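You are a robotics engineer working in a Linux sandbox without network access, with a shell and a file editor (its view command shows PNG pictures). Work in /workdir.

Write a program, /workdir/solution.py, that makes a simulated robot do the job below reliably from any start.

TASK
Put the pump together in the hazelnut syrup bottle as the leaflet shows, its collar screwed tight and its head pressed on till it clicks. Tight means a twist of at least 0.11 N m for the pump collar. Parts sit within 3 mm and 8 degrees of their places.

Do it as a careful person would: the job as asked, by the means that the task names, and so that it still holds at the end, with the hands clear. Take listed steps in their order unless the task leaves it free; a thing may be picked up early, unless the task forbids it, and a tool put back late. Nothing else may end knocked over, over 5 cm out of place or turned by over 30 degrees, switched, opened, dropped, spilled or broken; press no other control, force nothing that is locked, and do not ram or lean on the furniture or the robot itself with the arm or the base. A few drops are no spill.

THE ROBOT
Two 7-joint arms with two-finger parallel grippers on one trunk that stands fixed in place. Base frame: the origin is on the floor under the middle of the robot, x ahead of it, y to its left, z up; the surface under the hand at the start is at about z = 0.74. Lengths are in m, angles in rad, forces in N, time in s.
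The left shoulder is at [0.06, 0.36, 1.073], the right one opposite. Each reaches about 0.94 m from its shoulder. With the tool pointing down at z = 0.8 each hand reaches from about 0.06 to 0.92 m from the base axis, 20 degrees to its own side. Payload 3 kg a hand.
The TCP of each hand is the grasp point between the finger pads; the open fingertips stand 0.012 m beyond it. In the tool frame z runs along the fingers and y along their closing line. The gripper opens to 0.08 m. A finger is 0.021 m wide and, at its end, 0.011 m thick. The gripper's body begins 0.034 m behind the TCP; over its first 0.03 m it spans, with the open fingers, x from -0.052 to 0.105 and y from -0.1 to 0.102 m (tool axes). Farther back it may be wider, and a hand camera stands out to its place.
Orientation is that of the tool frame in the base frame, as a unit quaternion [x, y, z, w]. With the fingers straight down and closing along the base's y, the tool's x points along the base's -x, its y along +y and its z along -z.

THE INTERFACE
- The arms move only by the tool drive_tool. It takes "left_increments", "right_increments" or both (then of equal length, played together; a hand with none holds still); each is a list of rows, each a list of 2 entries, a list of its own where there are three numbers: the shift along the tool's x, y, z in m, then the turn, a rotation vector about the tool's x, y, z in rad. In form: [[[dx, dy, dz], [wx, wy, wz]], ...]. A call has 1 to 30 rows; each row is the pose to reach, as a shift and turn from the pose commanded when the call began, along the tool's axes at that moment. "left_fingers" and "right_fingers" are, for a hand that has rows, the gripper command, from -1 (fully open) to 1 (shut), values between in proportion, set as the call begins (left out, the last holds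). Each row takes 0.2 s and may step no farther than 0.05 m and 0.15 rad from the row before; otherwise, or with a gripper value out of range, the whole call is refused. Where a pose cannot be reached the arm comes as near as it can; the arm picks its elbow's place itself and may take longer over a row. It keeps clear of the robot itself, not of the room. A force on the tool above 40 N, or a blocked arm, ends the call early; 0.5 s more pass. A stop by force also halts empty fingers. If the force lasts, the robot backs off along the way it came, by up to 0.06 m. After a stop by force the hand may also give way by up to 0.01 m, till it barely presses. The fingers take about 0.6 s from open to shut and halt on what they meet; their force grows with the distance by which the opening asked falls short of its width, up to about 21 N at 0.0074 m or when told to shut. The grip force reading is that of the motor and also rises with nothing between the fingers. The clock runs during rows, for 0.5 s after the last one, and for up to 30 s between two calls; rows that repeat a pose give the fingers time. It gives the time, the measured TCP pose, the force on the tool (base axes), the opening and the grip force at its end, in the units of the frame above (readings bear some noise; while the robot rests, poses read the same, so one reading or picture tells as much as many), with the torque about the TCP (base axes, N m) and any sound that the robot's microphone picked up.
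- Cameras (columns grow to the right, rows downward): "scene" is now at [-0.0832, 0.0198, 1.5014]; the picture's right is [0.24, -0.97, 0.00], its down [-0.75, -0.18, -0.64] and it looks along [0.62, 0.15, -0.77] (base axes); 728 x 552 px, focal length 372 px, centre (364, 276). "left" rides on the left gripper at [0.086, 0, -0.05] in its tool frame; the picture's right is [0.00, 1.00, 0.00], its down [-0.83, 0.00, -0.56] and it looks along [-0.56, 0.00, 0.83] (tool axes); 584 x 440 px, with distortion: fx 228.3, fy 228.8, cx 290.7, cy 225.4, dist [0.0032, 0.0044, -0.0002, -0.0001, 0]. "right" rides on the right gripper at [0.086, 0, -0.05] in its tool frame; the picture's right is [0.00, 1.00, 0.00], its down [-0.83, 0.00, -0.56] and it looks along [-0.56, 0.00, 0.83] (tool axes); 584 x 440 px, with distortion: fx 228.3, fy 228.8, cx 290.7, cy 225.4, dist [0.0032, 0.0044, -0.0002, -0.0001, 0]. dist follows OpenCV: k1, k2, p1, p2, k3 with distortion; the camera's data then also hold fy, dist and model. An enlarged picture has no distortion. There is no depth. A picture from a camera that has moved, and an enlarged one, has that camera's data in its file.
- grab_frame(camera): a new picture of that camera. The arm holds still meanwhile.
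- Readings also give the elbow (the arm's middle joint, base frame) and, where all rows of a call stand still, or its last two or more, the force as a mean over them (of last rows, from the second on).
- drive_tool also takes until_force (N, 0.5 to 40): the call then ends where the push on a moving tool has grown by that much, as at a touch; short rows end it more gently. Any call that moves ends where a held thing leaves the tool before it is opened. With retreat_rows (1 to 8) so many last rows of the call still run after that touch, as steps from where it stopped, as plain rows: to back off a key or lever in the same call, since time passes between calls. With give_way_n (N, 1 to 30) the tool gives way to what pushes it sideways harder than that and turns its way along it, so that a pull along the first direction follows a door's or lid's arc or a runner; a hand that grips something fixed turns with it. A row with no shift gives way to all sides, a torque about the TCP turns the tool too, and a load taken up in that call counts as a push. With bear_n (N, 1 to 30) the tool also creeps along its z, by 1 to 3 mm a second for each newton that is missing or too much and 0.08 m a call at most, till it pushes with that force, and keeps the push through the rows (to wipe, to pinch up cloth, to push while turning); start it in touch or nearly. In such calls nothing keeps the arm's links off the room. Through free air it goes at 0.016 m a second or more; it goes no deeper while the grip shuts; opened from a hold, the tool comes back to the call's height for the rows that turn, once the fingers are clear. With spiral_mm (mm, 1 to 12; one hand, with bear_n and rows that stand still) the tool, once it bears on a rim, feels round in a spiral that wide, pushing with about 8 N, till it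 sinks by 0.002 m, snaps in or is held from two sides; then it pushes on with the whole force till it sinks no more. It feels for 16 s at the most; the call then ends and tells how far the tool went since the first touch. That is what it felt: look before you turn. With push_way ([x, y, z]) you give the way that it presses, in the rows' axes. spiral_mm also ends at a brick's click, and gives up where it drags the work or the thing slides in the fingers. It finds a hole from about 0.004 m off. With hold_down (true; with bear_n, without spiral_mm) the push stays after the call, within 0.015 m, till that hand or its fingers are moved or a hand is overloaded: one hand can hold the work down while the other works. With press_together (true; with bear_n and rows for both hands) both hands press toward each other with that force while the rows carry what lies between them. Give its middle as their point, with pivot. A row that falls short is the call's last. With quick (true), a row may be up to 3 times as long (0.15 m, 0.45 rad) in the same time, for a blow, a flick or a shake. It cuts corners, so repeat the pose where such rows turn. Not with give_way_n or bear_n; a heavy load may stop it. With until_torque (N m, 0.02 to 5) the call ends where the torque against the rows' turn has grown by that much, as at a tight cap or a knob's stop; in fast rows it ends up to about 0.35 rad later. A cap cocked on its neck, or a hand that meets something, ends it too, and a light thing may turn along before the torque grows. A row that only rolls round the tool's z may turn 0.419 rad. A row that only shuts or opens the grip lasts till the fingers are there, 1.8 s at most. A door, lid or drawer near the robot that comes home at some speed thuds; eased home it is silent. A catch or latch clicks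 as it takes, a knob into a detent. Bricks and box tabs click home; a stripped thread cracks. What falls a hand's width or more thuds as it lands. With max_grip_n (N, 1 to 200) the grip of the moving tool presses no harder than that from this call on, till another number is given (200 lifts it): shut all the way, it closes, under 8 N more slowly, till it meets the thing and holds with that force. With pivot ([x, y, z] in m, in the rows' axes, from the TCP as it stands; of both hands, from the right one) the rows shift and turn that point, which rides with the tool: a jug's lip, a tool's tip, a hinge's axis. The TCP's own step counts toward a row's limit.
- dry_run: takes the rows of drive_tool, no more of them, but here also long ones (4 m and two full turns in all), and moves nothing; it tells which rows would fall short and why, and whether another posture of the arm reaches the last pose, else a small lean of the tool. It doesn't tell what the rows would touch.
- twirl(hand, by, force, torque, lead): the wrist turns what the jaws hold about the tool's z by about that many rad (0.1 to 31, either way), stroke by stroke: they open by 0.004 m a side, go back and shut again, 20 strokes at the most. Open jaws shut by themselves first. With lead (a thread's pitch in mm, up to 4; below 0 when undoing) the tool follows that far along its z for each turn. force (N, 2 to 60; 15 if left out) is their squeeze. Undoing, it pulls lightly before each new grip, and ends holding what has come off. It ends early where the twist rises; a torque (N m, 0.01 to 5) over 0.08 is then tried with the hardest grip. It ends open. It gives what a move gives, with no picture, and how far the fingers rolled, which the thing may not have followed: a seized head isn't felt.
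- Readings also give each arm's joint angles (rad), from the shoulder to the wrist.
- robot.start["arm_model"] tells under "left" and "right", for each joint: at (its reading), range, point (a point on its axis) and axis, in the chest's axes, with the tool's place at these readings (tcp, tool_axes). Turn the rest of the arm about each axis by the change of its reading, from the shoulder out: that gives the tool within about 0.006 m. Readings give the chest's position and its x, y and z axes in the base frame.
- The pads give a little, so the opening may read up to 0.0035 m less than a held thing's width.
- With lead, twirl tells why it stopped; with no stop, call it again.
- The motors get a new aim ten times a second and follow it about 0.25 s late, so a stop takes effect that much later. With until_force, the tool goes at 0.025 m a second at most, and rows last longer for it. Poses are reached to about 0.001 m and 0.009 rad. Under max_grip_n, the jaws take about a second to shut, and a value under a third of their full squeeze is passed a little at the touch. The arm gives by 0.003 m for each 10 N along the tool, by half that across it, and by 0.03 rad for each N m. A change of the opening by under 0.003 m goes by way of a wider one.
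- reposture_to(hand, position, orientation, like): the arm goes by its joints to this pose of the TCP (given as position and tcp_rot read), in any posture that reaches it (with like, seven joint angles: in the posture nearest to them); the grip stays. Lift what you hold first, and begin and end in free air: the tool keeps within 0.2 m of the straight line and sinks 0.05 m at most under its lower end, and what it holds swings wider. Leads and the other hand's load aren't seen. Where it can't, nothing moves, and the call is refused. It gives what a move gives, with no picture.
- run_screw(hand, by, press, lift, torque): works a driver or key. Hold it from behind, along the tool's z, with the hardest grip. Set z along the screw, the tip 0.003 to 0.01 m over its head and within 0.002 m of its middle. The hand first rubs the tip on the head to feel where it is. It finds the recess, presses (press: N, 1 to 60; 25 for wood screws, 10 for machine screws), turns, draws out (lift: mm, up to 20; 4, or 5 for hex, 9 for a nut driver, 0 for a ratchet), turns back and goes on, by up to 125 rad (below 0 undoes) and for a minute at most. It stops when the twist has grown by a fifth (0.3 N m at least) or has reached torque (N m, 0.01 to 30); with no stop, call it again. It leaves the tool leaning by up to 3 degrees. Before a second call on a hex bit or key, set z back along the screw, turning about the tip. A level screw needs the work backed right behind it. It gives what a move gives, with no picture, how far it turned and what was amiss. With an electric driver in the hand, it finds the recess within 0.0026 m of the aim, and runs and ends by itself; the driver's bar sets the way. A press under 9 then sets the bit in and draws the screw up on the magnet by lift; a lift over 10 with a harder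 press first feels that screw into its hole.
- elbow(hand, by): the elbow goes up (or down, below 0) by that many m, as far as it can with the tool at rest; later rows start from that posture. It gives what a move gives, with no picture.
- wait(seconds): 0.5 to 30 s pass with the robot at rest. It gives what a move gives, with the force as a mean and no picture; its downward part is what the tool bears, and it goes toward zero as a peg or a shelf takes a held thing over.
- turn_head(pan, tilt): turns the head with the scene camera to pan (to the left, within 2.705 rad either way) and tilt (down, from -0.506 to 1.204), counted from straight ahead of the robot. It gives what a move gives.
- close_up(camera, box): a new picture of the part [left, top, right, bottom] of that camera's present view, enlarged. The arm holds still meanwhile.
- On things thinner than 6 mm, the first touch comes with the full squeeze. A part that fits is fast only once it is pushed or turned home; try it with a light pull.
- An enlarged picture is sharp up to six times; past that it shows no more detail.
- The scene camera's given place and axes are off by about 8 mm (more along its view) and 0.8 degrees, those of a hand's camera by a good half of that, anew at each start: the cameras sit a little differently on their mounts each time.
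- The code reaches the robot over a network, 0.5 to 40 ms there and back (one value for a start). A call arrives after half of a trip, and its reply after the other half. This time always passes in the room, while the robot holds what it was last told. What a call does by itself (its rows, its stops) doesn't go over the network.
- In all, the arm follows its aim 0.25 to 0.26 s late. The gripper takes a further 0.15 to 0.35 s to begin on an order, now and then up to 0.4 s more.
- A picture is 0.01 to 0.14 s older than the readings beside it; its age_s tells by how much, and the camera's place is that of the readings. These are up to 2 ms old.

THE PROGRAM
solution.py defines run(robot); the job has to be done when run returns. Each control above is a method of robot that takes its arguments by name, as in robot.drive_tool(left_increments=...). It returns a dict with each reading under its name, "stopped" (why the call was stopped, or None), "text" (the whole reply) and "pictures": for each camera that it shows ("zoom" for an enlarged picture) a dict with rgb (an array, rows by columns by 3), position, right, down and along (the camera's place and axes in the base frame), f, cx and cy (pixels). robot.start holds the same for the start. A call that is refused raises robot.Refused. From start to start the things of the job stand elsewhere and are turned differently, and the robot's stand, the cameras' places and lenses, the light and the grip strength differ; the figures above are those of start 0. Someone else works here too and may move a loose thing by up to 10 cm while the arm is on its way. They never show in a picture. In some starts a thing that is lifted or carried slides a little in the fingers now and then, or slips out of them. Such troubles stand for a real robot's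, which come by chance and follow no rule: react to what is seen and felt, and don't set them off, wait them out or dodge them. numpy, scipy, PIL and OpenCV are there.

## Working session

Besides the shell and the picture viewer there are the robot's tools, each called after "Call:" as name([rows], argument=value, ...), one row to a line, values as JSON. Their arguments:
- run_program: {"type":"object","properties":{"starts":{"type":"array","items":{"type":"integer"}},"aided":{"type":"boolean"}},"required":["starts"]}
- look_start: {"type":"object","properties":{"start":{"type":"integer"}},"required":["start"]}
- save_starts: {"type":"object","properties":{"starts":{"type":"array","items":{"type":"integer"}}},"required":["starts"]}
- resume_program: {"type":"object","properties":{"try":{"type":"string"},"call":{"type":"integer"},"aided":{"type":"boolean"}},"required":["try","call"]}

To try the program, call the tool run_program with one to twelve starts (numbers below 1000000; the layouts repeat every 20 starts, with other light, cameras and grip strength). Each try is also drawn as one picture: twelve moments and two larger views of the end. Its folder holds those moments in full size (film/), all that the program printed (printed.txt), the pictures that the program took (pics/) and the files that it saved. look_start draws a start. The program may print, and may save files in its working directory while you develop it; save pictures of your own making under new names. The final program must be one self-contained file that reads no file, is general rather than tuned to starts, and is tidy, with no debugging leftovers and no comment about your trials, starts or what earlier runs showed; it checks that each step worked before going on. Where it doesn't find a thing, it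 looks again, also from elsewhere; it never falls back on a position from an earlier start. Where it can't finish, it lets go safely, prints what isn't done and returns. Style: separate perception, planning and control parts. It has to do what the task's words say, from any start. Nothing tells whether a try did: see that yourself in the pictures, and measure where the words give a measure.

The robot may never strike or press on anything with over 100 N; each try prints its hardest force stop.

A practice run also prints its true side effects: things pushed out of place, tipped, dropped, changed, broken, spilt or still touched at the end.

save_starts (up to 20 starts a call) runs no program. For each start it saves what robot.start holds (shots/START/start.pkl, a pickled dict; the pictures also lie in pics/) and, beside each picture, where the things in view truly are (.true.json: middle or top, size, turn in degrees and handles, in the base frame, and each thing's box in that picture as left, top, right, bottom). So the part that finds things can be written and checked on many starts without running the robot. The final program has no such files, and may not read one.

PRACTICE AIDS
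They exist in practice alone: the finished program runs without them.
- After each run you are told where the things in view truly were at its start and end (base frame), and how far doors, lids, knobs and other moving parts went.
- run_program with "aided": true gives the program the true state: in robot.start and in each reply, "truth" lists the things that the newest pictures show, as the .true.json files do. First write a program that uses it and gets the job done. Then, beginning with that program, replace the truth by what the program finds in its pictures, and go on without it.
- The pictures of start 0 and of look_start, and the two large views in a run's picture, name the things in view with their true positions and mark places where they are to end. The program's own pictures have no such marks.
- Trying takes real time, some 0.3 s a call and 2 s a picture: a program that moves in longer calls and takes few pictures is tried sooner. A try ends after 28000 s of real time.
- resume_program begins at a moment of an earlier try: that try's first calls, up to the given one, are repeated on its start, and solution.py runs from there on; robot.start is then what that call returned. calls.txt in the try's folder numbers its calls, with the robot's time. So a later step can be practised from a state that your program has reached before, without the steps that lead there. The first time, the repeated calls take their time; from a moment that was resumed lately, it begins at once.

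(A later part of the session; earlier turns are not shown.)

```bash
cd /workdir && cat src/60_job.py
```

```text
# ======================================================================================
# The job
# ======================================================================================

GOES = 7
TIGHT = 0.145
VANTAGES = ((0.35, 0.17, 1.09, 0), (0.6, 0.24, 1.06, -70), (0.45, 0.2, 1.06, -35), (0.36, 0.32, 1.12, 20),
            (0.52, 0.22, 1.06, -100))


class Job:
    def __init__(self, robot):
        readings = dict(robot.start)
        self.hands = [Hand(robot, side, readings) for side in ("left", "right")]
        self.scene = Scene()
        self.worker = self.hands[0]
        self.released = self.expected = None
        self.spout = None
        self.steps = [("find the things", self.get_ready)]
        self.steps += [(f"put in the {part.name}", partial(self.install, part)) for part in (BARREL, SPRING, PLUNGER)]
        self.steps += [("put on the collar", partial(self.install, COLLAR)), ("screw the collar tight", self.screw_down),
                       ("find the label", self.find_label), ("press on the head", partial(self.install, HEAD))]

    def carry_out(self):
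        while self.steps:
            name, step = self.steps[0]
            for go in range(GOES):
                try:
                    if go:
                        self.recover()
                    step()
                    break
                except (Setback, self.worker.robot.Refused) as setback:
                    print(f"Could not {name} yet: {setback}")
            else:
                return
            print(f"Done: {name}")
            self.steps.pop(0)

    def finish(self):
        """Sets down what is still held, takes the hands clear and tells what is left to do."""
        for hand in self.in_turn():
            for action in ([self.set_down] if hand.part else []) + [self.back_off, self.park]:
                try:
                    action(hand)
                except (Setback, hand.robot.Refused) as setback:
                    print(f"While clearing the {hand.side} hand: {setback}")
        print("Not done: " + ", ".join(name for name, _ in self.steps) if self.steps else "The pump is put together.")

    # Moving about and looking

    def other(self, hand):
        return self.hands[hand is self.hands[0]]

    def in_turn(self):
        return [self.worker, self.other(self.worker)]

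    def park(self, hand):
        if length(hand.stance.p - hand.rest.p) > 0.02:
            hand.travel(hand.rest, self.scene.room())

    def take_turn(self, hand):
        """Parks the other hand, so that this one has the table to itself."""
        self.park(self.other(hand))
        self.worker = hand

    def back_off(self, hand):
        """Opens fingers that carry nothing and rises clear of the loose things."""
        if hand.part and hand.width < 0.004:
            hand.part = hand.hold = None
        if not hand.part and hand.read("gripper_force") > 3:
            hand.let_go()
        hand.move(self.scene.room().route(hand.stance, hand.stance, hand.load)[0], step=GENTLE)

    def get_ready(self):
        for hand in self.hands:
            hand.go(hand.stance.at(np.maximum(hand.stance.p, hand.lookout.p * UP - [9, 9, 0])), hand.lookout)
            hand.ready_joints = hand.joints
        for hand in self.hands:
            if not hand.calibrate():
                hand.go(hand.lookout._replace(yaw=-30 * DEG * hand.sign))
                hand.calibrate()
        self.search(SEARCH_ORDER, needed=(LEAFLET, STAND, BOTTLE))

    def search(self, things, needed):
        """Looks for the things, from one pair of vantage points after another till the needed ones are found."""
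        for x, y, z, yaw in VANTAGES:
            for hand in self.in_turn():
                hand.travel(Stance(np.array([x, y * hand.sign, z]), yaw * DEG * hand.sign), self.scene.room())
                if not hand.part and hand.width < FULL_OPENING - 0.005:
                    hand.set_opening(FULL_OPENING)
            things = self.scene.survey(self.hands, things)
            if not set(things) & set(needed):
                return
        raise Setback("found no " + " and no ".join(thing.name for thing in things if thing in needed))

    def recover(self):
        for hand in self.in_turn():
            self.back_off(hand)
        away = self.scene.fitted + [hand.part for hand in self.hands] + [self.released]
        self.search([thing for thing in SEARCH_ORDER if thing not in away], needed=[BOTTLE])

    # Taking a part

    def install(self, part):
        if self.released is part:
            try:
                return self.confirm_seat(part)
            except Setback:
                self.released = None
        hand = next((hand for hand in self.hands if hand.part), None) or self.fetch(part)
        if hand.hold.axis[2] > 0.7:
            hand = self.hand_over(hand)
        if not self.can_deliver(hand, part, hand.hold):
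            self.set_down(hand)
            hand = self.fetch(part)
        self.insert(hand)
        self.confirm_seat(part)

    def can_deliver(self, hand, part, hold):
        room, foot = self.scene.room(), np.r_[self.scene.mouth[:2], self.scene.mouth[2] + 0.002]
        return any(hand.way_to(stance, room, 0.04, hand.lookout, hand.ready_joints, hold(part.shape.skin))
                   for stance in placings(hold, foot, 0, self.spout if part is HEAD else None))

    def choose_grasp(self, part):
        """The cheapest hand and grasp, if possible one that also gets the part to the bottle."""
        pose, bottle, second_best, verdicts = self.scene.poses[part], self.scene.poses[BOTTLE], None, {}
        for room in (self.scene.room(), self.scene.room(wary=False)):
            options = []
            for (cost, grasp), hand, laps in itertools.product(grasps(part, pose, room), self.hands, (-1, 0, 1)):
                stance = grasp.stance._replace(yaw=grasp.stance.yaw + laps * math.tau)
                eye = (stance.raised(HOVER).tool @ hand.mount).p
                hidden = BOTTLE.shape.hides(bottle.local(pose(part.shape.core)), bottle.local(eye)).mean()
                across = -hand.sign * (pose.p[1] + bottle.p[1])
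                if -4.6 < stance.yaw * hand.sign < 2.0:
                    options.append((cost + 3 * hidden + 0.25 * abs(stance.yaw) + 1.5 * across + 0.3 * (hand is not self.worker),
                                    hand, grasp._replace(stance=stance)))
            for _, hand, grasp in sorted(options, key=lambda option: option[0]):
                kind = (hand, round(upright_lean(grasp.hold), 1), part is HEAD and round(spout_yaw(grasp.hold, 0), 1))
                if verdicts.get(kind) is False and second_best:
                    continue
                if not hand.way_to(grasp.stance, room, grasp.opening, hand.lookout, hand.ready_joints):
                    continue
                if kind not in verdicts:
                    verdicts[kind] = (self.plan_hand_over(hand, part, grasp.hold) is not None if grasp.hold.axis[2] > 0.7
                                      else self.can_deliver(hand, part, grasp.hold))
                if verdicts[kind]:
                    return hand, grasp, room
                second_best = second_best or (hand, grasp, room)
        if second_best is None:
            raise Setback(f"no hand can grip the {part.name} where it is")
        return second_best

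    def fetch(self, part):
        """Picks the part up; gives the hand that holds it."""
        scene = self.scene
        if part not in scene.poses:
            self.search([part], needed=[part])
        hand, grasp, room = self.choose_grasp(part)
        self.take_turn(hand)
        hand.travel(room.route(grasp.stance, grasp.stance, hand.load)[0], room)
        scene.check_bottle_roughly(hand)
        hand.set_opening(grasp.opening)
        if stand_gap(scene.poses[STAND], grasp.stance.p) < 0.04 and part is not BARREL:
            scene.check_stand(hand)
        for reach in (8 * MM, 3 * MM):
            grasp = regrasp(part, scene.check_part(hand, part, reach), grasp)
            if scene.room(wary=False).hand_clearance(grasp.stance, grasp.opening) < -MM:
                raise Setback(f"there is no room for that grasp of the {part.name}")
            hand.go(hand.stance.at([*grasp.stance.p[:2], hand.stance.p[2]]))
            hand.go(grasp.stance.raised(HOVER), until_force=5)
        hand.settle(grasp.stance.raised(HOVER - 0.01))
        hand.go(grasp.stance.raised(0.004), step=GENTLE, until_force=4)
        hand.move(grasp.stance, step=0.0015, until_force=4)
        hold = centred(hand.tool.inverse() @ grasp.stance.tool @ grasp.hold)
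        if not hand.grip(grasp.width):
            hand.set_opening(max(grasp.opening, hand.width + 0.008))
            raise Setback(f"the fingers did not close on the {part.name}")
        hand.part, hand.hold = part, hold
        del scene.poses[part]
        hand.go(hand.stance.raised(0.07), step=GENTLE)
        return hand

    def plan_hand_over(self, giver, part, hold):
        """Stances in which the giver offers the part's top and the other hand, facing it, takes that."""
        taker, room = self.other(giver), self.scene.room()
        offer = Stance(np.array([0.45, 0.01 * giver.sign, 1.12]), math.pi / 2 * giver.sign,
                       wrap(upright_lean(hold) + math.pi / 2))
        if not giver.way_to(offer, room, 0.04, giver.lookout, giver.ready_joints):
            return None
        for _, grasp in sorted(takings(part, offer.tool @ hold, -offer.yaw), key=lambda option: option[0]):
            if taker.way_to(backed(grasp.stance, 0.07), room, grasp.opening, taker.lookout, taker.ready_joints):
                return offer, grasp
        return None

    def hand_over(self, giver):
        """Passes a part held by its foot to the other hand, which takes it by its top."""
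        part, taker, room = giver.part, self.other(giver), self.scene.room()
        self.take_turn(giver)
        plan = self.plan_hand_over(giver, part, giver.hold)
        if plan is None:
            raise Setback(f"the hands cannot meet with the {part.name}")
        giver.travel(plan[0], room)
        taker.set_opening(plan[1].opening)
        taker.travel(backed(plan[1].stance, 0.14), room)
        try:
            self.scene.check_hold(giver)
            pose = giver.tool @ giver.hold
            _, grasp = min(takings(part, pose, plan[1].stance.yaw), key=lambda option: abs(option[1].stance.roll - plan[1].stance.roll))
            taker.go(backed(grasp.stance, 0.05))
            taker.settle(backed(grasp.stance, 0.025))
            taker.go(grasp.stance, step=CREEP, until_force=4)
            if not taker.grip(grasp.width):
                taker.set_opening(grasp.opening)
                raise Setback(f"the other hand did not get hold of the {part.name}")
            taker.part, taker.hold = part, centred(taker.tool.inverse() @ pose)
            giver.let_go()
            giver.go(backed(giver.stance, 0.04), backed(giver.stance, 0.16), step=2 * GENTLE)
        finally:
            taker.move(backed(taker.stance, 0.0 if taker.part else 0.14), step=2 * GENTLE)
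        self.take_turn(taker)
        return taker

    def set_down(self, hand):
        """Stands the held part on a free spot of the table."""
        part, room = hand.part, self.scene.room()
        self.take_turn(hand)
        for spot in free_spots(room):
            for stance in placings(hand.hold, spot + 0.01 * UP, hand.stance.yaw):
                if hand.way_to(stance, room, hand.width + 0.014):
                    hand.travel(stance.raised(0.03), room)
                    self.scene.check_hold(hand)
                    hand.move(carrying(hand.hold, stance.yaw, spot - 0.002 * UP), step=CREEP, until_force=3)
                    self.scene.poses[part] = resting(part, about_z(heading((hand.tool @ hand.hold).R[:, 0])), spot, TABLE)
                    hand.let_go()
                    return self.back_off(hand)
        raise Setback(f"there is no place to set the {part.name} down")

    # Putting a part in

    def insert(self, hand):
        """Carries the held part to the bottle, lowers it into its place and lets go."""
        scene, part = self.scene, hand.part
        self.take_turn(hand)
        room, spout = scene.room(), self.spout if part is HEAD else None
        options = placings(hand.hold, scene.mouth + 0.002 * UP, hand.stance.yaw, spout)
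        stance = next((each for each in options if hand.way_to(each, room, 0.04)), None)
        if stance is None:
            hand.straighten(room)
            raise Setback(f"there is no way to the bottle with the {part.name}")
        yaw = stance.yaw
        if abs(stance.lean) > 35 * DEG:
            hand.travel(Stance(scene.mouth + 0.06 * UP, yaw), room)
            scene.check_mouth(hand)
        hand.travel(stance.raised(0.028), room)
        for _ in range(3):
            before = scene.mouth
            scene.check_hold(hand)
            scene.check_mouth(hand)
            if spout is not None:
                yaw += wrap(spout_yaw(hand.hold, spout) - yaw)
            if length(scene.mouth - before) < 0.004:
                break
            hand.go(carrying(hand.hold, yaw, scene.mouth + 0.03 * UP), step=GENTLE)
        self.lower(hand, yaw)
        self.released, self.expected = part, hand.tool @ hand.hold
        hand.let_go()
        self.back_off(hand)

    def lower(self, hand, yaw):
        """Feels the held part past the rims in its way and on to its place."""
        scene, part = self.scene, hand.part
        mouth, axis = scene.mouth, scene.poses[BOTTLE].p
        hand.go(carrying(hand.hold, yaw, mouth + 0.02 * UP), step=GENTLE)
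        if part is BARREL:
            self.feel_in(hand, yaw, mouth, 0.012)
            mouth = self.feel_in(hand, yaw, mouth - 0.083 * UP, 0.012)
        elif part is COLLAR:
            self.feel_in(hand, yaw, mouth - 0.026 * UP, 0.01)
            mouth = self.feel_in(hand, yaw, axis + 0.148 * UP, 0.005)
        else:
            mouth = self.feel_in(hand, yaw, mouth, 0.0035 if part is HEAD else 0.005)
        bottom = np.r_[mouth[:2], release_height(part, hand.hold)]
        if part is HEAD:
            return self.press_home(hand, yaw, bottom)
        if bottom[2] < hand.foot[2] - 0.012:
            hand.move(carrying(hand.hold, yaw, bottom + 0.009 * UP), step=0.005, until_force=4)
        on_seat = bottom[2] < TABLE + part.seat + THREAD_DEPTH * (part is COLLAR) + 0.5 * MM
        hand.move(carrying(hand.hold, yaw, bottom - 0.003 * on_seat * UP), step=0.0015, until_force=4)
        print("   short", (hand.foot[2] - bottom[2]) / MM, hand.read("ft_force"))
        if hand.foot[2] - bottom[2] > 0.004:
            scene.check_hold(hand)
        if hand.foot[2] - bottom[2] > 0.005:
            raise Setback(f"the {part.name} stops {(hand.foot[2] - bottom[2]) / MM:.0f} mm short of its place")

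    @staticmethod
    def feel_in(hand, yaw, entry, depth):
        """Lowers the part's foot so far past the entry, trying to each side where it meets a rim; gives the way in."""
        for aside in ((0, 0), (1, 0), (-1, 0), (2, 0), (-2, 0), (0, 1), (0, -1)):
            place = entry + about_z(yaw) @ [*aside, 0] * 1.1 * MM
            above = carrying(hand.hold, yaw, place + 0.004 * UP)
            if hand.stance.p[2] > above.p[2] + 0.003:
                if not hand.move(above, step=0.005, until_force=3.5):
                    continue
            elif hand.stance.p[2] < above.p[2] - 0.001:
                hand.go(hand.stance.raised(above.p[2] - hand.stance.p[2]), step=GENTLE)
            hand.settle(above)
            if hand.move(carrying(hand.hold, yaw, place - depth * UP), step=0.002, until_force=3.5):
                return place
            print("   rim", (hand.foot - place) / MM)
            if hand.foot[2] < place[2] - 0.004:
                return place
        raise Setback(f"the {hand.part.name} does not go in")

    def press_home(self, hand, yaw, seat):
        """Presses the head down in small steps till it clicks."""
        for depth in np.arange(0.005, -0.008, -0.0015):
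            hand.move(carrying(hand.hold, yaw, seat + depth * UP), step=0.001, until_force=20)
            print("   press", depth, hand.tool(hand.hold.p)[2] - seat[2], hand.read("ft_force"), "snap" in hand.readings["text"])
            if any(sound in hand.readings["text"] for sound in ("snap", "click")):
                return
            if hand.read("ft_force")[2] > 28:
                break
        raise Setback("the head did not click")

    def confirm_seat(self, part):
        """Looks whether the released part has come to its place."""
        scene, hand = self.scene, self.worker
        self.over_bottle(hand, 0.045)
        seat = scene.seat_of(part) + THREAD_DEPTH * (part is COLLAR) * UP
        if part is SPRING:
            hand.go(Stance(scene.mouth + about_z(hand.stance.yaw) @ [0.07, 0, 0.05], hand.stance.yaw))
            pose = Pose(seat) if scene.check_spring(hand) else None
        else:
            rotation = about_z(heading(self.expected.R[:, 0])) if part is HEAD else np.eye(3)
            pose = scene.check_seat(hand, part, Pose(seat, rotation), np.arange(-0.006, 0.015, 0.001))
        if pose is None or length(pose.p - seat) > 0.004 or pose.tilt > 7 * DEG:
            raise Setback(f"the {part.name} is not in its place")
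        scene.poses[part] = Pose(np.r_[pose.p[:2], pose.p[2] if part is COLLAR else seat[2]], pose.R)
        scene.fitted.append(part)
        self.released = None

    def over_bottle(self, hand, height):
        """Brings the open hand over the bottle, pointing down, so far above the pump."""
        self.take_turn(hand)
        room, top = self.scene.room(), TABLE + (self.released.seat + self.released.shape.height if self.released else 0)
        place = np.r_[self.scene.mouth[:2], max(top, self.scene.mouth[2]) + height]
        for yaw in sorted(hand.stance.yaw + span(math.pi, 30 * DEG), key=lambda yaw: abs(yaw - hand.stance.yaw)):
            if hand.way_to(Stance(place, yaw), room, hand.width):
                break
        else:
            yaw = 0.0
        hand.travel(Stance(place, yaw), room)
        if hand.width < 0.045:
            hand.set_opening(0.05)

    # Screwing the collar down

    def screw_down(self):
        scene, hand = self.scene, self.worker
        self.over_bottle(hand, 0.025)
        height = min(scene.poses[COLLAR].p[2], TABLE + COLLAR.seat + THREAD_DEPTH) + COLLAR.from_top.limit + FINGERTIP + MM
        seated = TABLE + COLLAR.seat + COLLAR.from_top.limit + FINGERTIP + MM
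        for stroke in range(10):
            self.grip_collar(hand, height)
            stalled = self.turn_collar(hand, hand.spare_turn(-1), seated, 10 if stroke == 0 else 22)
            home = hand.stance.p[2] < seated + 0.0025
            tight = stalled and home and self.tighten(hand)
            if stalled and not home:
                hand.drive([((0, 0, 0), (0, 0, -0.2 * k)) for k in range(1, 1 + min(10, int(hand.spare_turn(1) / 0.2)))] or np.zeros((1, 2, 3)), bear_n=5)
            hand.stay(4, bear_n=1)
            hand.set_opening(0.044)
            height = hand.stance.p[2] + 0.5 * MM
            print("   stroke", stroke, stalled, (height - seated) / MM)
            if tight:
                break
        else:
            raise Setback("the collar does not get tight")
        self.back_off(hand)
        scene.poses[COLLAR] = Pose(np.r_[scene.poses[COLLAR].p[:2], TABLE + COLLAR.seat])
        pose = scene.check_seat(hand, COLLAR, scene.poses[COLLAR], np.arange(-0.003, 0.012, 0.001))
        if pose is None or pose.p[2] > TABLE + COLLAR.seat + 0.003:
            raise Setback("the collar is not screwed home")

    def grip_collar(self, hand, height):
        """Winds the wrist back, centres the fingers on the bottle and shuts them on the collar."""
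        yaw = hand.stance.yaw + hand.spare_turn(1)
        hand.go(Stance(hand.stance.p, yaw))
        self.scene.check_bottle(hand, 3 * MM)
        for rise in (0, 0.002):
            goal = Stance(np.r_[self.scene.poses[BOTTLE].p[:2], height + rise], yaw)
            hand.go(goal.at([*goal.p[:2], hand.stance.p[2]]), goal, step=GENTLE, until_force=5)
            hand.settle(goal)
            if hand.grip(COLLAR.from_top.width):
                return
            hand.set_opening(0.044)
        raise Setback("the fingers did not close on the collar")

    @staticmethod
    def turn_collar(hand, angle, seated, push):
        """Turns the collar clockwise, slowly near its seat; tells whether it stalled."""
        hand.stay(3, bear_n=push)
        while angle > 0.3:
            far = (hand.stance.p[2] - seated - 0.001) / THREAD_PITCH * math.tau
            step, part = (0.3, min(far, angle)) if far > 0.9 else (0.1, min(3.0, angle))
            rows = [((0, 0, 0), (0, 0, step * k)) for k in range(1, 1 + int(part / step + 1e-6))]
            goal = hand.stance._replace(yaw=hand.stance.yaw - step * len(rows))
            done = hand.drive(rows, near=hand.stance.towards(goal, 1, 0.5), bear_n=push, until_torque=0.09)
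            print("   turn", len(rows), step, (hand.stance.p[2] - seated) / MM, hand.read("ft_force"), hand.read("ft_torque"), hand.readings["stopped"])
            if not done:
                return True
            angle -= step * len(rows)
        return False

    @staticmethod
    def tighten(hand):
        """Bears the bottle down so that it keeps still, and turns on in small steps till the twist is enough."""
        hand.stay(4, bear_n=27)
        for _ in range(7):
            if hand.spare_turn(-1) < -0.2:
                break
            hand.drive([((0, 0, 0), (0, 0, angle)) for angle in (0.03, 0.06, 0.06)], bear_n=27)
            twist = hand.twist(2)
            print("   twist", twist, hand.read("ft_force"))
            if twist > TIGHT and (twist + 2 * hand.twist(4)) / 3 > TIGHT:
                return True
        return False

    def find_label(self):
        """Looks at the bottle from several sides, to learn which way the spout is to point."""
        hand, evidence = self.worker, 0
        self.over_bottle(hand, 0.045)
        first = hand.stance.yaw
        yaws = np.linspace(first - hand.spare_turn(-1), first + hand.spare_turn(1), 5)
        for yaw in yaws:
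            hand.go(hand.stance._replace(yaw=yaw))
            self.scene.check_bottle(hand, 3 * MM)
            evidence = evidence + label_evidence(hand.whole_view(), self.scene.poses[BOTTLE])
            self.spout, certainty = label_heading(evidence)
            print("   label", self.spout / DEG, certainty)


def run(robot):
    job = Job(robot)
    try:
        job.carry_out()
    finally:
        job.finish()
```

```bash
cd /workdir && cat exp.py ed.py lk.py t16.py; ls runs
```

```text
import numpy as np
from scipy.spatial.transform import Rotation
np.set_printoptions(precision=2, suppress=True, linewidth=200)
def run(robot):
    S=robot.start
    side='left' if S['left_position'][2]<S['right_position'][2] else 'right'
    st={'r':S}
    def drive(rows,**o):
        o[side+'_increments']=[[list(map(float,a)),list(map(float,b))] for a,b in rows]
        r=st['r']=robot.drive_tool(**o); return r
    def g(k): return np.array(st['r'].get(side+'_'+k,[np.nan]*3),float)
    def show(tag):
        print(tag,'p',g('position')*1000,'F',g('ft_force'),'mean',g('mean force'),'T',g('ft_torque'),(st['r']['stopped'] or '')[:60])
    def truth():
        T={t['name']:t for t in robot.grab_frame(camera=side)['truth']}
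        b,c=T['hazelnut syrup bottle'],T['pump collar']; print('     truth',b['centre'],b['yaw'],b['tilt'],'collar',c['yaw'],'rel',(c['yaw']-b['yaw'])%360)
    Z=((0,0,0),(0,0,0))
    def bear(push):
        drive([Z]*4,bear_n=push); show('bear')
        for i in range(6):
            F=g('mean force'); F=g('ft_force') if np.isnan(F).any() else F.copy(); F[2]=0
            if np.linalg.norm(F)<0.9: break
            R=Rotation.from_quat(g('tcp_rot')).as_matrix()
            drive([(R.T@F*0.00017,(0,0,0))]*4,bear_n=push); show(' null')
    drive([Z],**{side+'_fingers':1}); drive([Z]); print(g('width')); truth()
    for tq in (0.06,0.09,0.12,0.15,0.18,0.21,0.24):
        bear(29)
        y0=Rotation.from_quat(g('tcp_rot'))
        drive([((0,0,0),(0,0,0.025*k)) for k in range(1,(31 if tq<0.07 else 15))],bear_n=29,until_torque=tq); show('turn %.2f'%tq)
        print('     turned',np.degrees((y0.inv()*Rotation.from_quat(g('tcp_rot'))).as_rotvec()))
        truth()
def sub(path, old, new, count=1):
    s=open('/workdir/src/'+path).read()
    assert s.count(old)>=1, 'missing in %s: %s'%(path,old[:60])
    assert count!=1 or s.count(old)==1, 'several in %s: %s'%(path,old[:60])
    open('/workdir/src/'+path,'w').write(s.replace(old,new))
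def block(path, start, end, new):
    s=open('/workdir/src/'+path).read()
    i=s.index(start); j=s.index(end,i+len(start)) if end else len(s)
    open('/workdir/src/'+path,'w').write(s[:i]+new+s[j:])
from dev import *
def looks(run):
    out=[]
    with open('/workdir/runs/%s/looks.pkl'%run,'rb') as f:
        while True:
            try: out.append(pickle.load(f))
            except EOFError: return out
def mkview(v):
    w=View.__new__(View); w.rgb=cv2.imdecode(v['rgb'],1); w.whole=None
    for k in ('size','focal','centre','distortion','opening'): setattr(w,k,v[k])
    w.tool=Pose(*v['tool']); w.camera=Pose(*v['camera']); return w
THINGS={t.name:t for t in SEARCH_ORDER}
from dev import *
class R:
    Refused=RuntimeError
for s in range(20+int(sys.argv[1]),40,2):
    d=load(s); T=d['truth']; r=R(); r.start=d['start']; job=Job(r); sc=job.scene; t0=time.time()
    V={side:view_of(d['wide'][side]['pictures'][side],M[s][side]) for side in('left','right')}
    p=seeds(LEAFLET,list(V.values()),{},1)[0][1]; sc.poses[LEAFLET]=Pose(p((0.01,0,0)),p.R)
    for th in SEARCH_ORDER[1:]:
        p=true_pose(th,T)
        if np.isnan(p.R).any():
            z=view_of(d['zoom']['left'][NAMES[th]],M[s]['left'],whole=V['left']); p=identify([z],th,p.p,sc.poses)[1]
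        sc.poses[th]=p
    spout=heading(sc.poses[BOTTLE].R[:,0]); sc.put_bottle(sc.poses[BOTTLE])
    for h in job.hands:
        h.ready_joints=h.arm.follow(h.joints,[h.stance,h.stance.at([*h.stance.p[:2],1.09]),h.lookout],sc.room(),0.08)
    out=[]
    for part in PARTS:
        if part is HEAD: job.spout=spout
        try:
            h,g,room=job.choose_grasp(part); job.worker=h
            ok=job.plan_hand_over(h,part,g.hold) is not None if g.hold.axis[2]>0.7 else job.can_deliver(h,part,g.hold)
            out.append('%s %s y%4.0f l%3.0f o%2.0f c%2.0f%s'%(part.name[:3],h.side[0],g.stance.yaw/DEG,g.stance.lean/DEG,(g.opening-g.width)*1000,room.hand_clearance(g.stance,g.opening)*1000,'' if ok else ' RELAY'))
        except Setback as e: out.append(str(e))
        sc.poses[part]=Pose(sc.seat_of(part)); sc.fitted.append(part)
    print(s,' | '.join(out),'%.0fs'%(time.time()-t0),flush=True)
003_start1
004_start0
004_start9
005_start0
006_start16
007_start16
008_start16
009_start16
010_start16
011_start16
012_start16
013_start16
014_start9
015_start21
015_start29
016_start20
016_start22
016_start23
016_start24
016_start25
016_start26
016_start27
016_start28
016_start30
017_start31
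017_start32
017_start33
017_start34
017_start35
017_start36
017_start37
017_start38
017_start39
018_start23
018_start24
019_start23
019_start24
019_start26
019_start28
020_start28
```

```bash
cd /workdir && cat runs/020_start28/printed.txt | head -80; ls runs/019_start23 | head -80; ls *.png pics 2>/dev/null | head -30
```

```text
0.0279
     truth [0.531, -0.112, 0.813] -35.0 0 collar -158.0 rel 237.0
bear p [ 531.7 -113.3  902.8] F [-4.1  3.9 26.3] mean [-3.17  2.84 19.77] T [ 0.15  0.06 -0.03] 
 null p [ 531.6 -113.2  902.6] F [-5.3  4.7 29.2] mean [-4.48  4.51 28.92] T [0.12 0.13 0.  ] 
 null p [ 531.3 -112.6  902.3] F [-1.8  3.1 29. ] mean [-2.34  2.47 28.72] T [ 0.12  0.01 -0.01] 
 null p [ 531.2 -112.5  902.3] F [-0.9  1.3 29.4] mean [-1.68  2.06 28.7 ] T [ 0.14  0.05 -0.03] 
 null p [ 531.1 -112.5  902.2] F [-1.2  0.3 28.7] mean [-0.94  0.93 28.53] T [ 0.19  0.06 -0.02] 
 null p [ 531.1 -112.5  902.2] F [-0.8  0.3 27.9] mean [-0.78  0.82 29.01] T [ 0.23  0.04 -0.09] 
 null p [ 531.  -112.4  902.2] F [ 1.9 -1.9 27.5] mean [ 0.49 -1.45 28.39] T [ 0.22  0.03 -0.02] 
turn 0.06 p [ 531.4 -112.6  902.4] F [-0.9  1.5  1. ] mean [nan nan nan] T [0.08 0.14 0.01] stopped in row 3 (left hand): the torque grew by the amount 
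     turned [-0.36  0.02  1.09]
     truth [0.531, -0.112, 0.813] -34.0 0 collar -158.0 rel 236.0
bear p [ 532.  -113.5  902.5] F [-7.1  6.1 28.9] mean [-5.22  5.04 21.74] T [0.42 0.5  0.02] 
 null p [ 531.4 -113.   902.4] F [-5.5  5.4 30.8] mean [-5.62  5.13 28.74] T [0.37 0.47 0.04] 
 null p [ 531.2 -112.7  902.4] F [-4.8  4.6 29. ] mean [-4.22  4.25 28.1 ] T [ 0.17  0.25 -0.03] 
 null p [ 531.  -112.6  902.4] F [-0.5  0.  29. ] mean [-1.08  1.58 29.28] T [ 0.22  0.31 -0.04] 
 null p [ 531.  -112.6  902.4] F [-1.   0.8 29.4] mean [-0.95  1.47 28.81] T [ 0.26  0.25 -0.07] 
 null p [ 531.  -112.6  902.4] F [-0.7  1.  28.7] mean [-0.35  0.9  28.66] T [ 0.24  0.28 -0.02] 
 null p [ 531.  -112.5  902.4] F [-1.1  1.5 28.5] mean [-0.47  1.28 28.98] T [ 0.26  0.29 -0.06] 
turn 0.09 p [ 530.9 -112.1  902.2] F [0.5 0.8 0.9] mean [nan nan nan] T [0.02 0.03 0.  ] stopped in row 3 (left hand): the torque grew by the amount 
     turned [-0.21 -0.04  1.89]
     truth [0.531, -0.112, 0.813] -33.0 0 collar -160.0 rel 233.0
bear p [ 532.1 -113.5  902.4] F [-6.9  6.8 29. ] mean [-4.42  5.9  21.5 ] T [0.52 0.5  0.01] 
 null p [ 531.3 -112.5  902.3] F [-3.6  6.1 27.1] mean [-4.87  5.96 28.26] T [0.28 0.28 0.01] 
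 null p [ 531.3 -112.4  902.2] F [-3.2  4.5 28.2] mean [-2.96  4.15 28.37] T [ 0.32  0.37 -0.04] 
 null p [ 531.3 -112.4  902.2] F [-3.4  3.1 30.5] mean [-2.71  2.88 29.05] T [ 0.3   0.35 -0.11] 
 null p [ 531.1 -112.3  902.2] F [ 0.6  1.6 27.7] mean [ 0.48  1.65 28.49] T [ 0.32  0.33 -0.05] 
 null p [ 531.1 -112.3  902.2] F [ 0.2  1.5 29.2] mean [-0.1   1.66 28.7 ] T [ 0.35  0.32 -0.02] 
 null p [ 531.  -112.2  902.2] F [ 1.9 -0.2 28.6] mean [ 0.73 -0.53 28.47] T [ 0.25  0.32 -0.04] 
turn 0.12 p [ 531.  -112.2  902.3] F [0.6 0.4 2.5] mean [nan nan nan] T [0.12 0.18 0.01] stopped in row 3 (left hand): the torque grew by the amount 
     turned [-0.07 -0.11  2.7 ]
     truth [0.532, -0.112, 0.813] -33.0 0 collar -162.0 rel 231.0
bear p [ 531.7 -112.9  902.3] F [-5.7  6.1 27.6] mean [-4.02  4.72 21.39] T [0.43 0.47 0.01] 
 null p [ 531.6 -112.6  902.2] F [-4.6  5.4 30.1] mean [-5.2   5.35 28.68] T [0.45 0.41 0.04] 
 null p [ 531.5 -112.5  902.2] F [-2.   3.6 27.6] mean [-2.54  2.96 28.14] T [0.43 0.38 0.02] 
 null p [ 531.4 -112.4  902.2] F [-0.8  1.4 28.7] mean [-2.39  2.16 28.53] T [ 0.41  0.36 -0.02] 
 null p [ 531.3 -112.4  902.2] F [-0.4  0.9 29.9] mean [ 0.52  0.37 28.92] T [0.37 0.38 0.01] 
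turn 0.15 p [ 531.3 -112.1  902.2] F [0.3 0.4 0.7] mean [nan nan nan] T [0.03 0.03 0.01] stopped in row 6 (left hand): the torque grew by the amount 
     turned [-0.06  0.06  6.09]
     truth [0.532, -0.112, 0.812] -32.0 0 collar -169.0 rel 223.0
bear p [ 531.9 -112.9  902.4] F [-6.1  6.7 28.1] mean [-4.37  5.46 21.77] T [0.51 0.46 0.02] 
 null p [ 531.8 -112.5  902.3] F [-5.2  6.1 27.9] mean [-5.66  5.64 28.21] T [0.43 0.33 0.  ] 
 null p [ 531.7 -112.3  902. ] F [-2.9  3.8 29. ] mean [-2.96  3.4  28.26] T [0.45 0.33 0.  ] 
 null p [ 531.7 -112.4  902. ] F [-2.8  2.7 28.8] mean [-2.98  3.03 28.34] T [ 0.45  0.32 -0.05] 
 null p [ 531.6 -112.2  902. ] F [ 1.2  0.5 29.3] mean [ 0.44  0.76 29.67] T [0.4  0.28 0.01] 
turn 0.18 p [ 531.4 -112.2  902. ] F [-0.2  1.3  3.6] mean [nan nan nan] T [0.19 0.21 0.01] stopped in row 3 (left hand): the torque grew by the amount 
     turned [-0.22  0.1   2.09]
     truth [0.532, -0.112, 0.812] -32.0 0 collar -171.0 rel 221.0
bear p [ 532.1 -113.   902.4] F [-6.1  7.  28.4] mean [-5.23  5.1  21.79] T [0.51 0.49 0.03] 
 null p [ 531.9 -112.6  902.3] F [-5.   5.4 29.6] mean [-5.89  5.79 28.44] T [0.5  0.37 0.02] 
 null p [ 531.7 -112.5  902.2] F [-4.2  3.4 28.6] mean [-3.06  2.99 28.5 ] T [ 0.5   0.32 -0.06] 
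 null p [ 531.7 -112.5  902.2] F [-2.2  4.1 28.5] mean [-2.42  2.54 28.17] T [ 0.44  0.33 -0.08] 
 null p [ 531.4 -112.2  902.3] F [ 0.6  0.7 28.6] mean [ 0.83  0.48 29.28] T [ 0.46  0.32 -0.02] 
 null p [ 531.5 -112.2  902.3] F [-0.8 -0.1 29.5] mean [-1.32  0.36 29.5 ] T [0.43 0.32 0.  ] 
 null p [ 531.4 -112.1  902.3] F [ 0.2  0.3 28.8] mean [ 0.91 -0.01 28.79] T [ 0.4   0.29 -0.04] 
turn 0.21 p [ 531.1 -112.1  902.2] F [0.4 0.8 2.3] mean [nan nan nan] T [ 0.06  0.08 -0.03] stopped in row 8 (left hand): the torque grew by the amount 
     turned [0.01 0.1  8.77]
     truth [0.532, -0.112, 0.812] -33.0 0 collar -179.0 rel 214.0
bear p [ 532.4 -113.4  902.5] F [-6.9  6.8 28.3] mean [-5.56  4.96 21.76] T [0.57 0.48 0.01] 
 null p [ 531.8 -112.8  902.1] F [-6.   4.9 28.5] mean [-5.97  5.84 28.12] T [ 0.41  0.3  -0.01] 
 null p [ 531.5 -112.6  902.1] F [-3.9  2.6 28.4] mean [-3.41  3.39 28.76] T [0.39 0.29 0.01] 
 null p [ 531.5 -112.6  902.1] F [-2.7  3.2 28.1] mean [-2.58  2.97 28.7 ] T [0.4  0.31 0.07] 
 null p [ 531.3 -112.5  902.1] F [ 0.8  1.5 30. ] mean [-0.93  0.39 28.86] T [0.43 0.26 0.04] 
 null p [ 531.3 -112.5  902.1] F [-1.7  0.4 29.6] mean [-0.87  0.24 29.17] T [0.43 0.24 0.  ] 
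 null p [ 531.2 -112.5  902. ] F [ 0.5  0.3 28.5] mean [ 0.39  0.14 28.63] T [0.41 0.22 0.03] 
turn 0.24 p [ 530.9 -112.3  902. ] F [-1.2  1.6  3.9] mean [nan nan nan] T [0.07 0.11 0.  ] stopped in row 3 (left hand): the torque grew by the amount 
     turned [0.   0.24 0.91]
     truth [0.531, -0.112, 0.812] -34.0 0 collar 180.0 rel 214.0
calls.txt
dbg_0025_stand.jpg
dbg_0026_stand.jpg
dbg_0046_barrel.jpg
dbg_0049_barrel.jpg
dbg_0062_hold.jpg
dbg_0063_bottle.jpg
dbg_0084_bottle.jpg
dbg_0085_barrel.jpg
dbg_0092_spring.jpg
dbg_0095_spring.jpg
dbg_0108_hold.jpg
dbg_0109_bottle.jpg
dbg_0110_barrel.jpg
dbg_0127_barrel.jpg
dbg_0132_plunger.jpg
dbg_0135_plunger.jpg
dbg_0148_hold.jpg
dbg_0149_bottle.jpg
dbg_0150_barrel.jpg
dbg_0166_bottle.jpg
dbg_0167_plunger.jpg
dbg_0172_collar.jpg
dbg_0175_collar.jpg
dbg_0188_hold.jpg
dbg_0189_bottle.jpg
dbg_0190_plunger.jpg
dbg_0211_bottle.jpg
dbg_0212_collar.jpg
dbg_0216_bottle.jpg
dbg_0230_bottle.jpg
dbg_0245_bottle.jpg
dbg_0261_bottle.jpg
dbg_0307_bottle.jpg
dbg_0343_bottle.jpg
dbg_0383_bottle.jpg
dbg_0419_bottle.jpg
dbg_0456_bottle.jpg
dbg_0457_collar.jpg
dbg_0463_bottle.jpg
dbg_0466_bottle.jpg
dbg_0469_bottle.jpg
dbg_0472_bottle.jpg
dbg_0475_bottle.jpg
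dbg_0483_head.jpg
dbg_0486_head.jpg
dbg_0500_hold.jpg
dbg_0501_bottle.jpg
dbg_0502_plunger.jpg
dbg_0520_bottle.jpg
dbg_0521_head.jpg
film
film.png
looks.pkl
pics
printed.txt
solution.py
pics:
a.png
b.png
barrel.png
bottle.png
c.png
collar.png
h.png
head.png
leaf.png
m.png
m0.png
m1.png
m2.png
m3.png
p.png
p0hand.png
p0scene.png
p9hand.png
p9scene.png
plunger.png
s.png
spring.png
```

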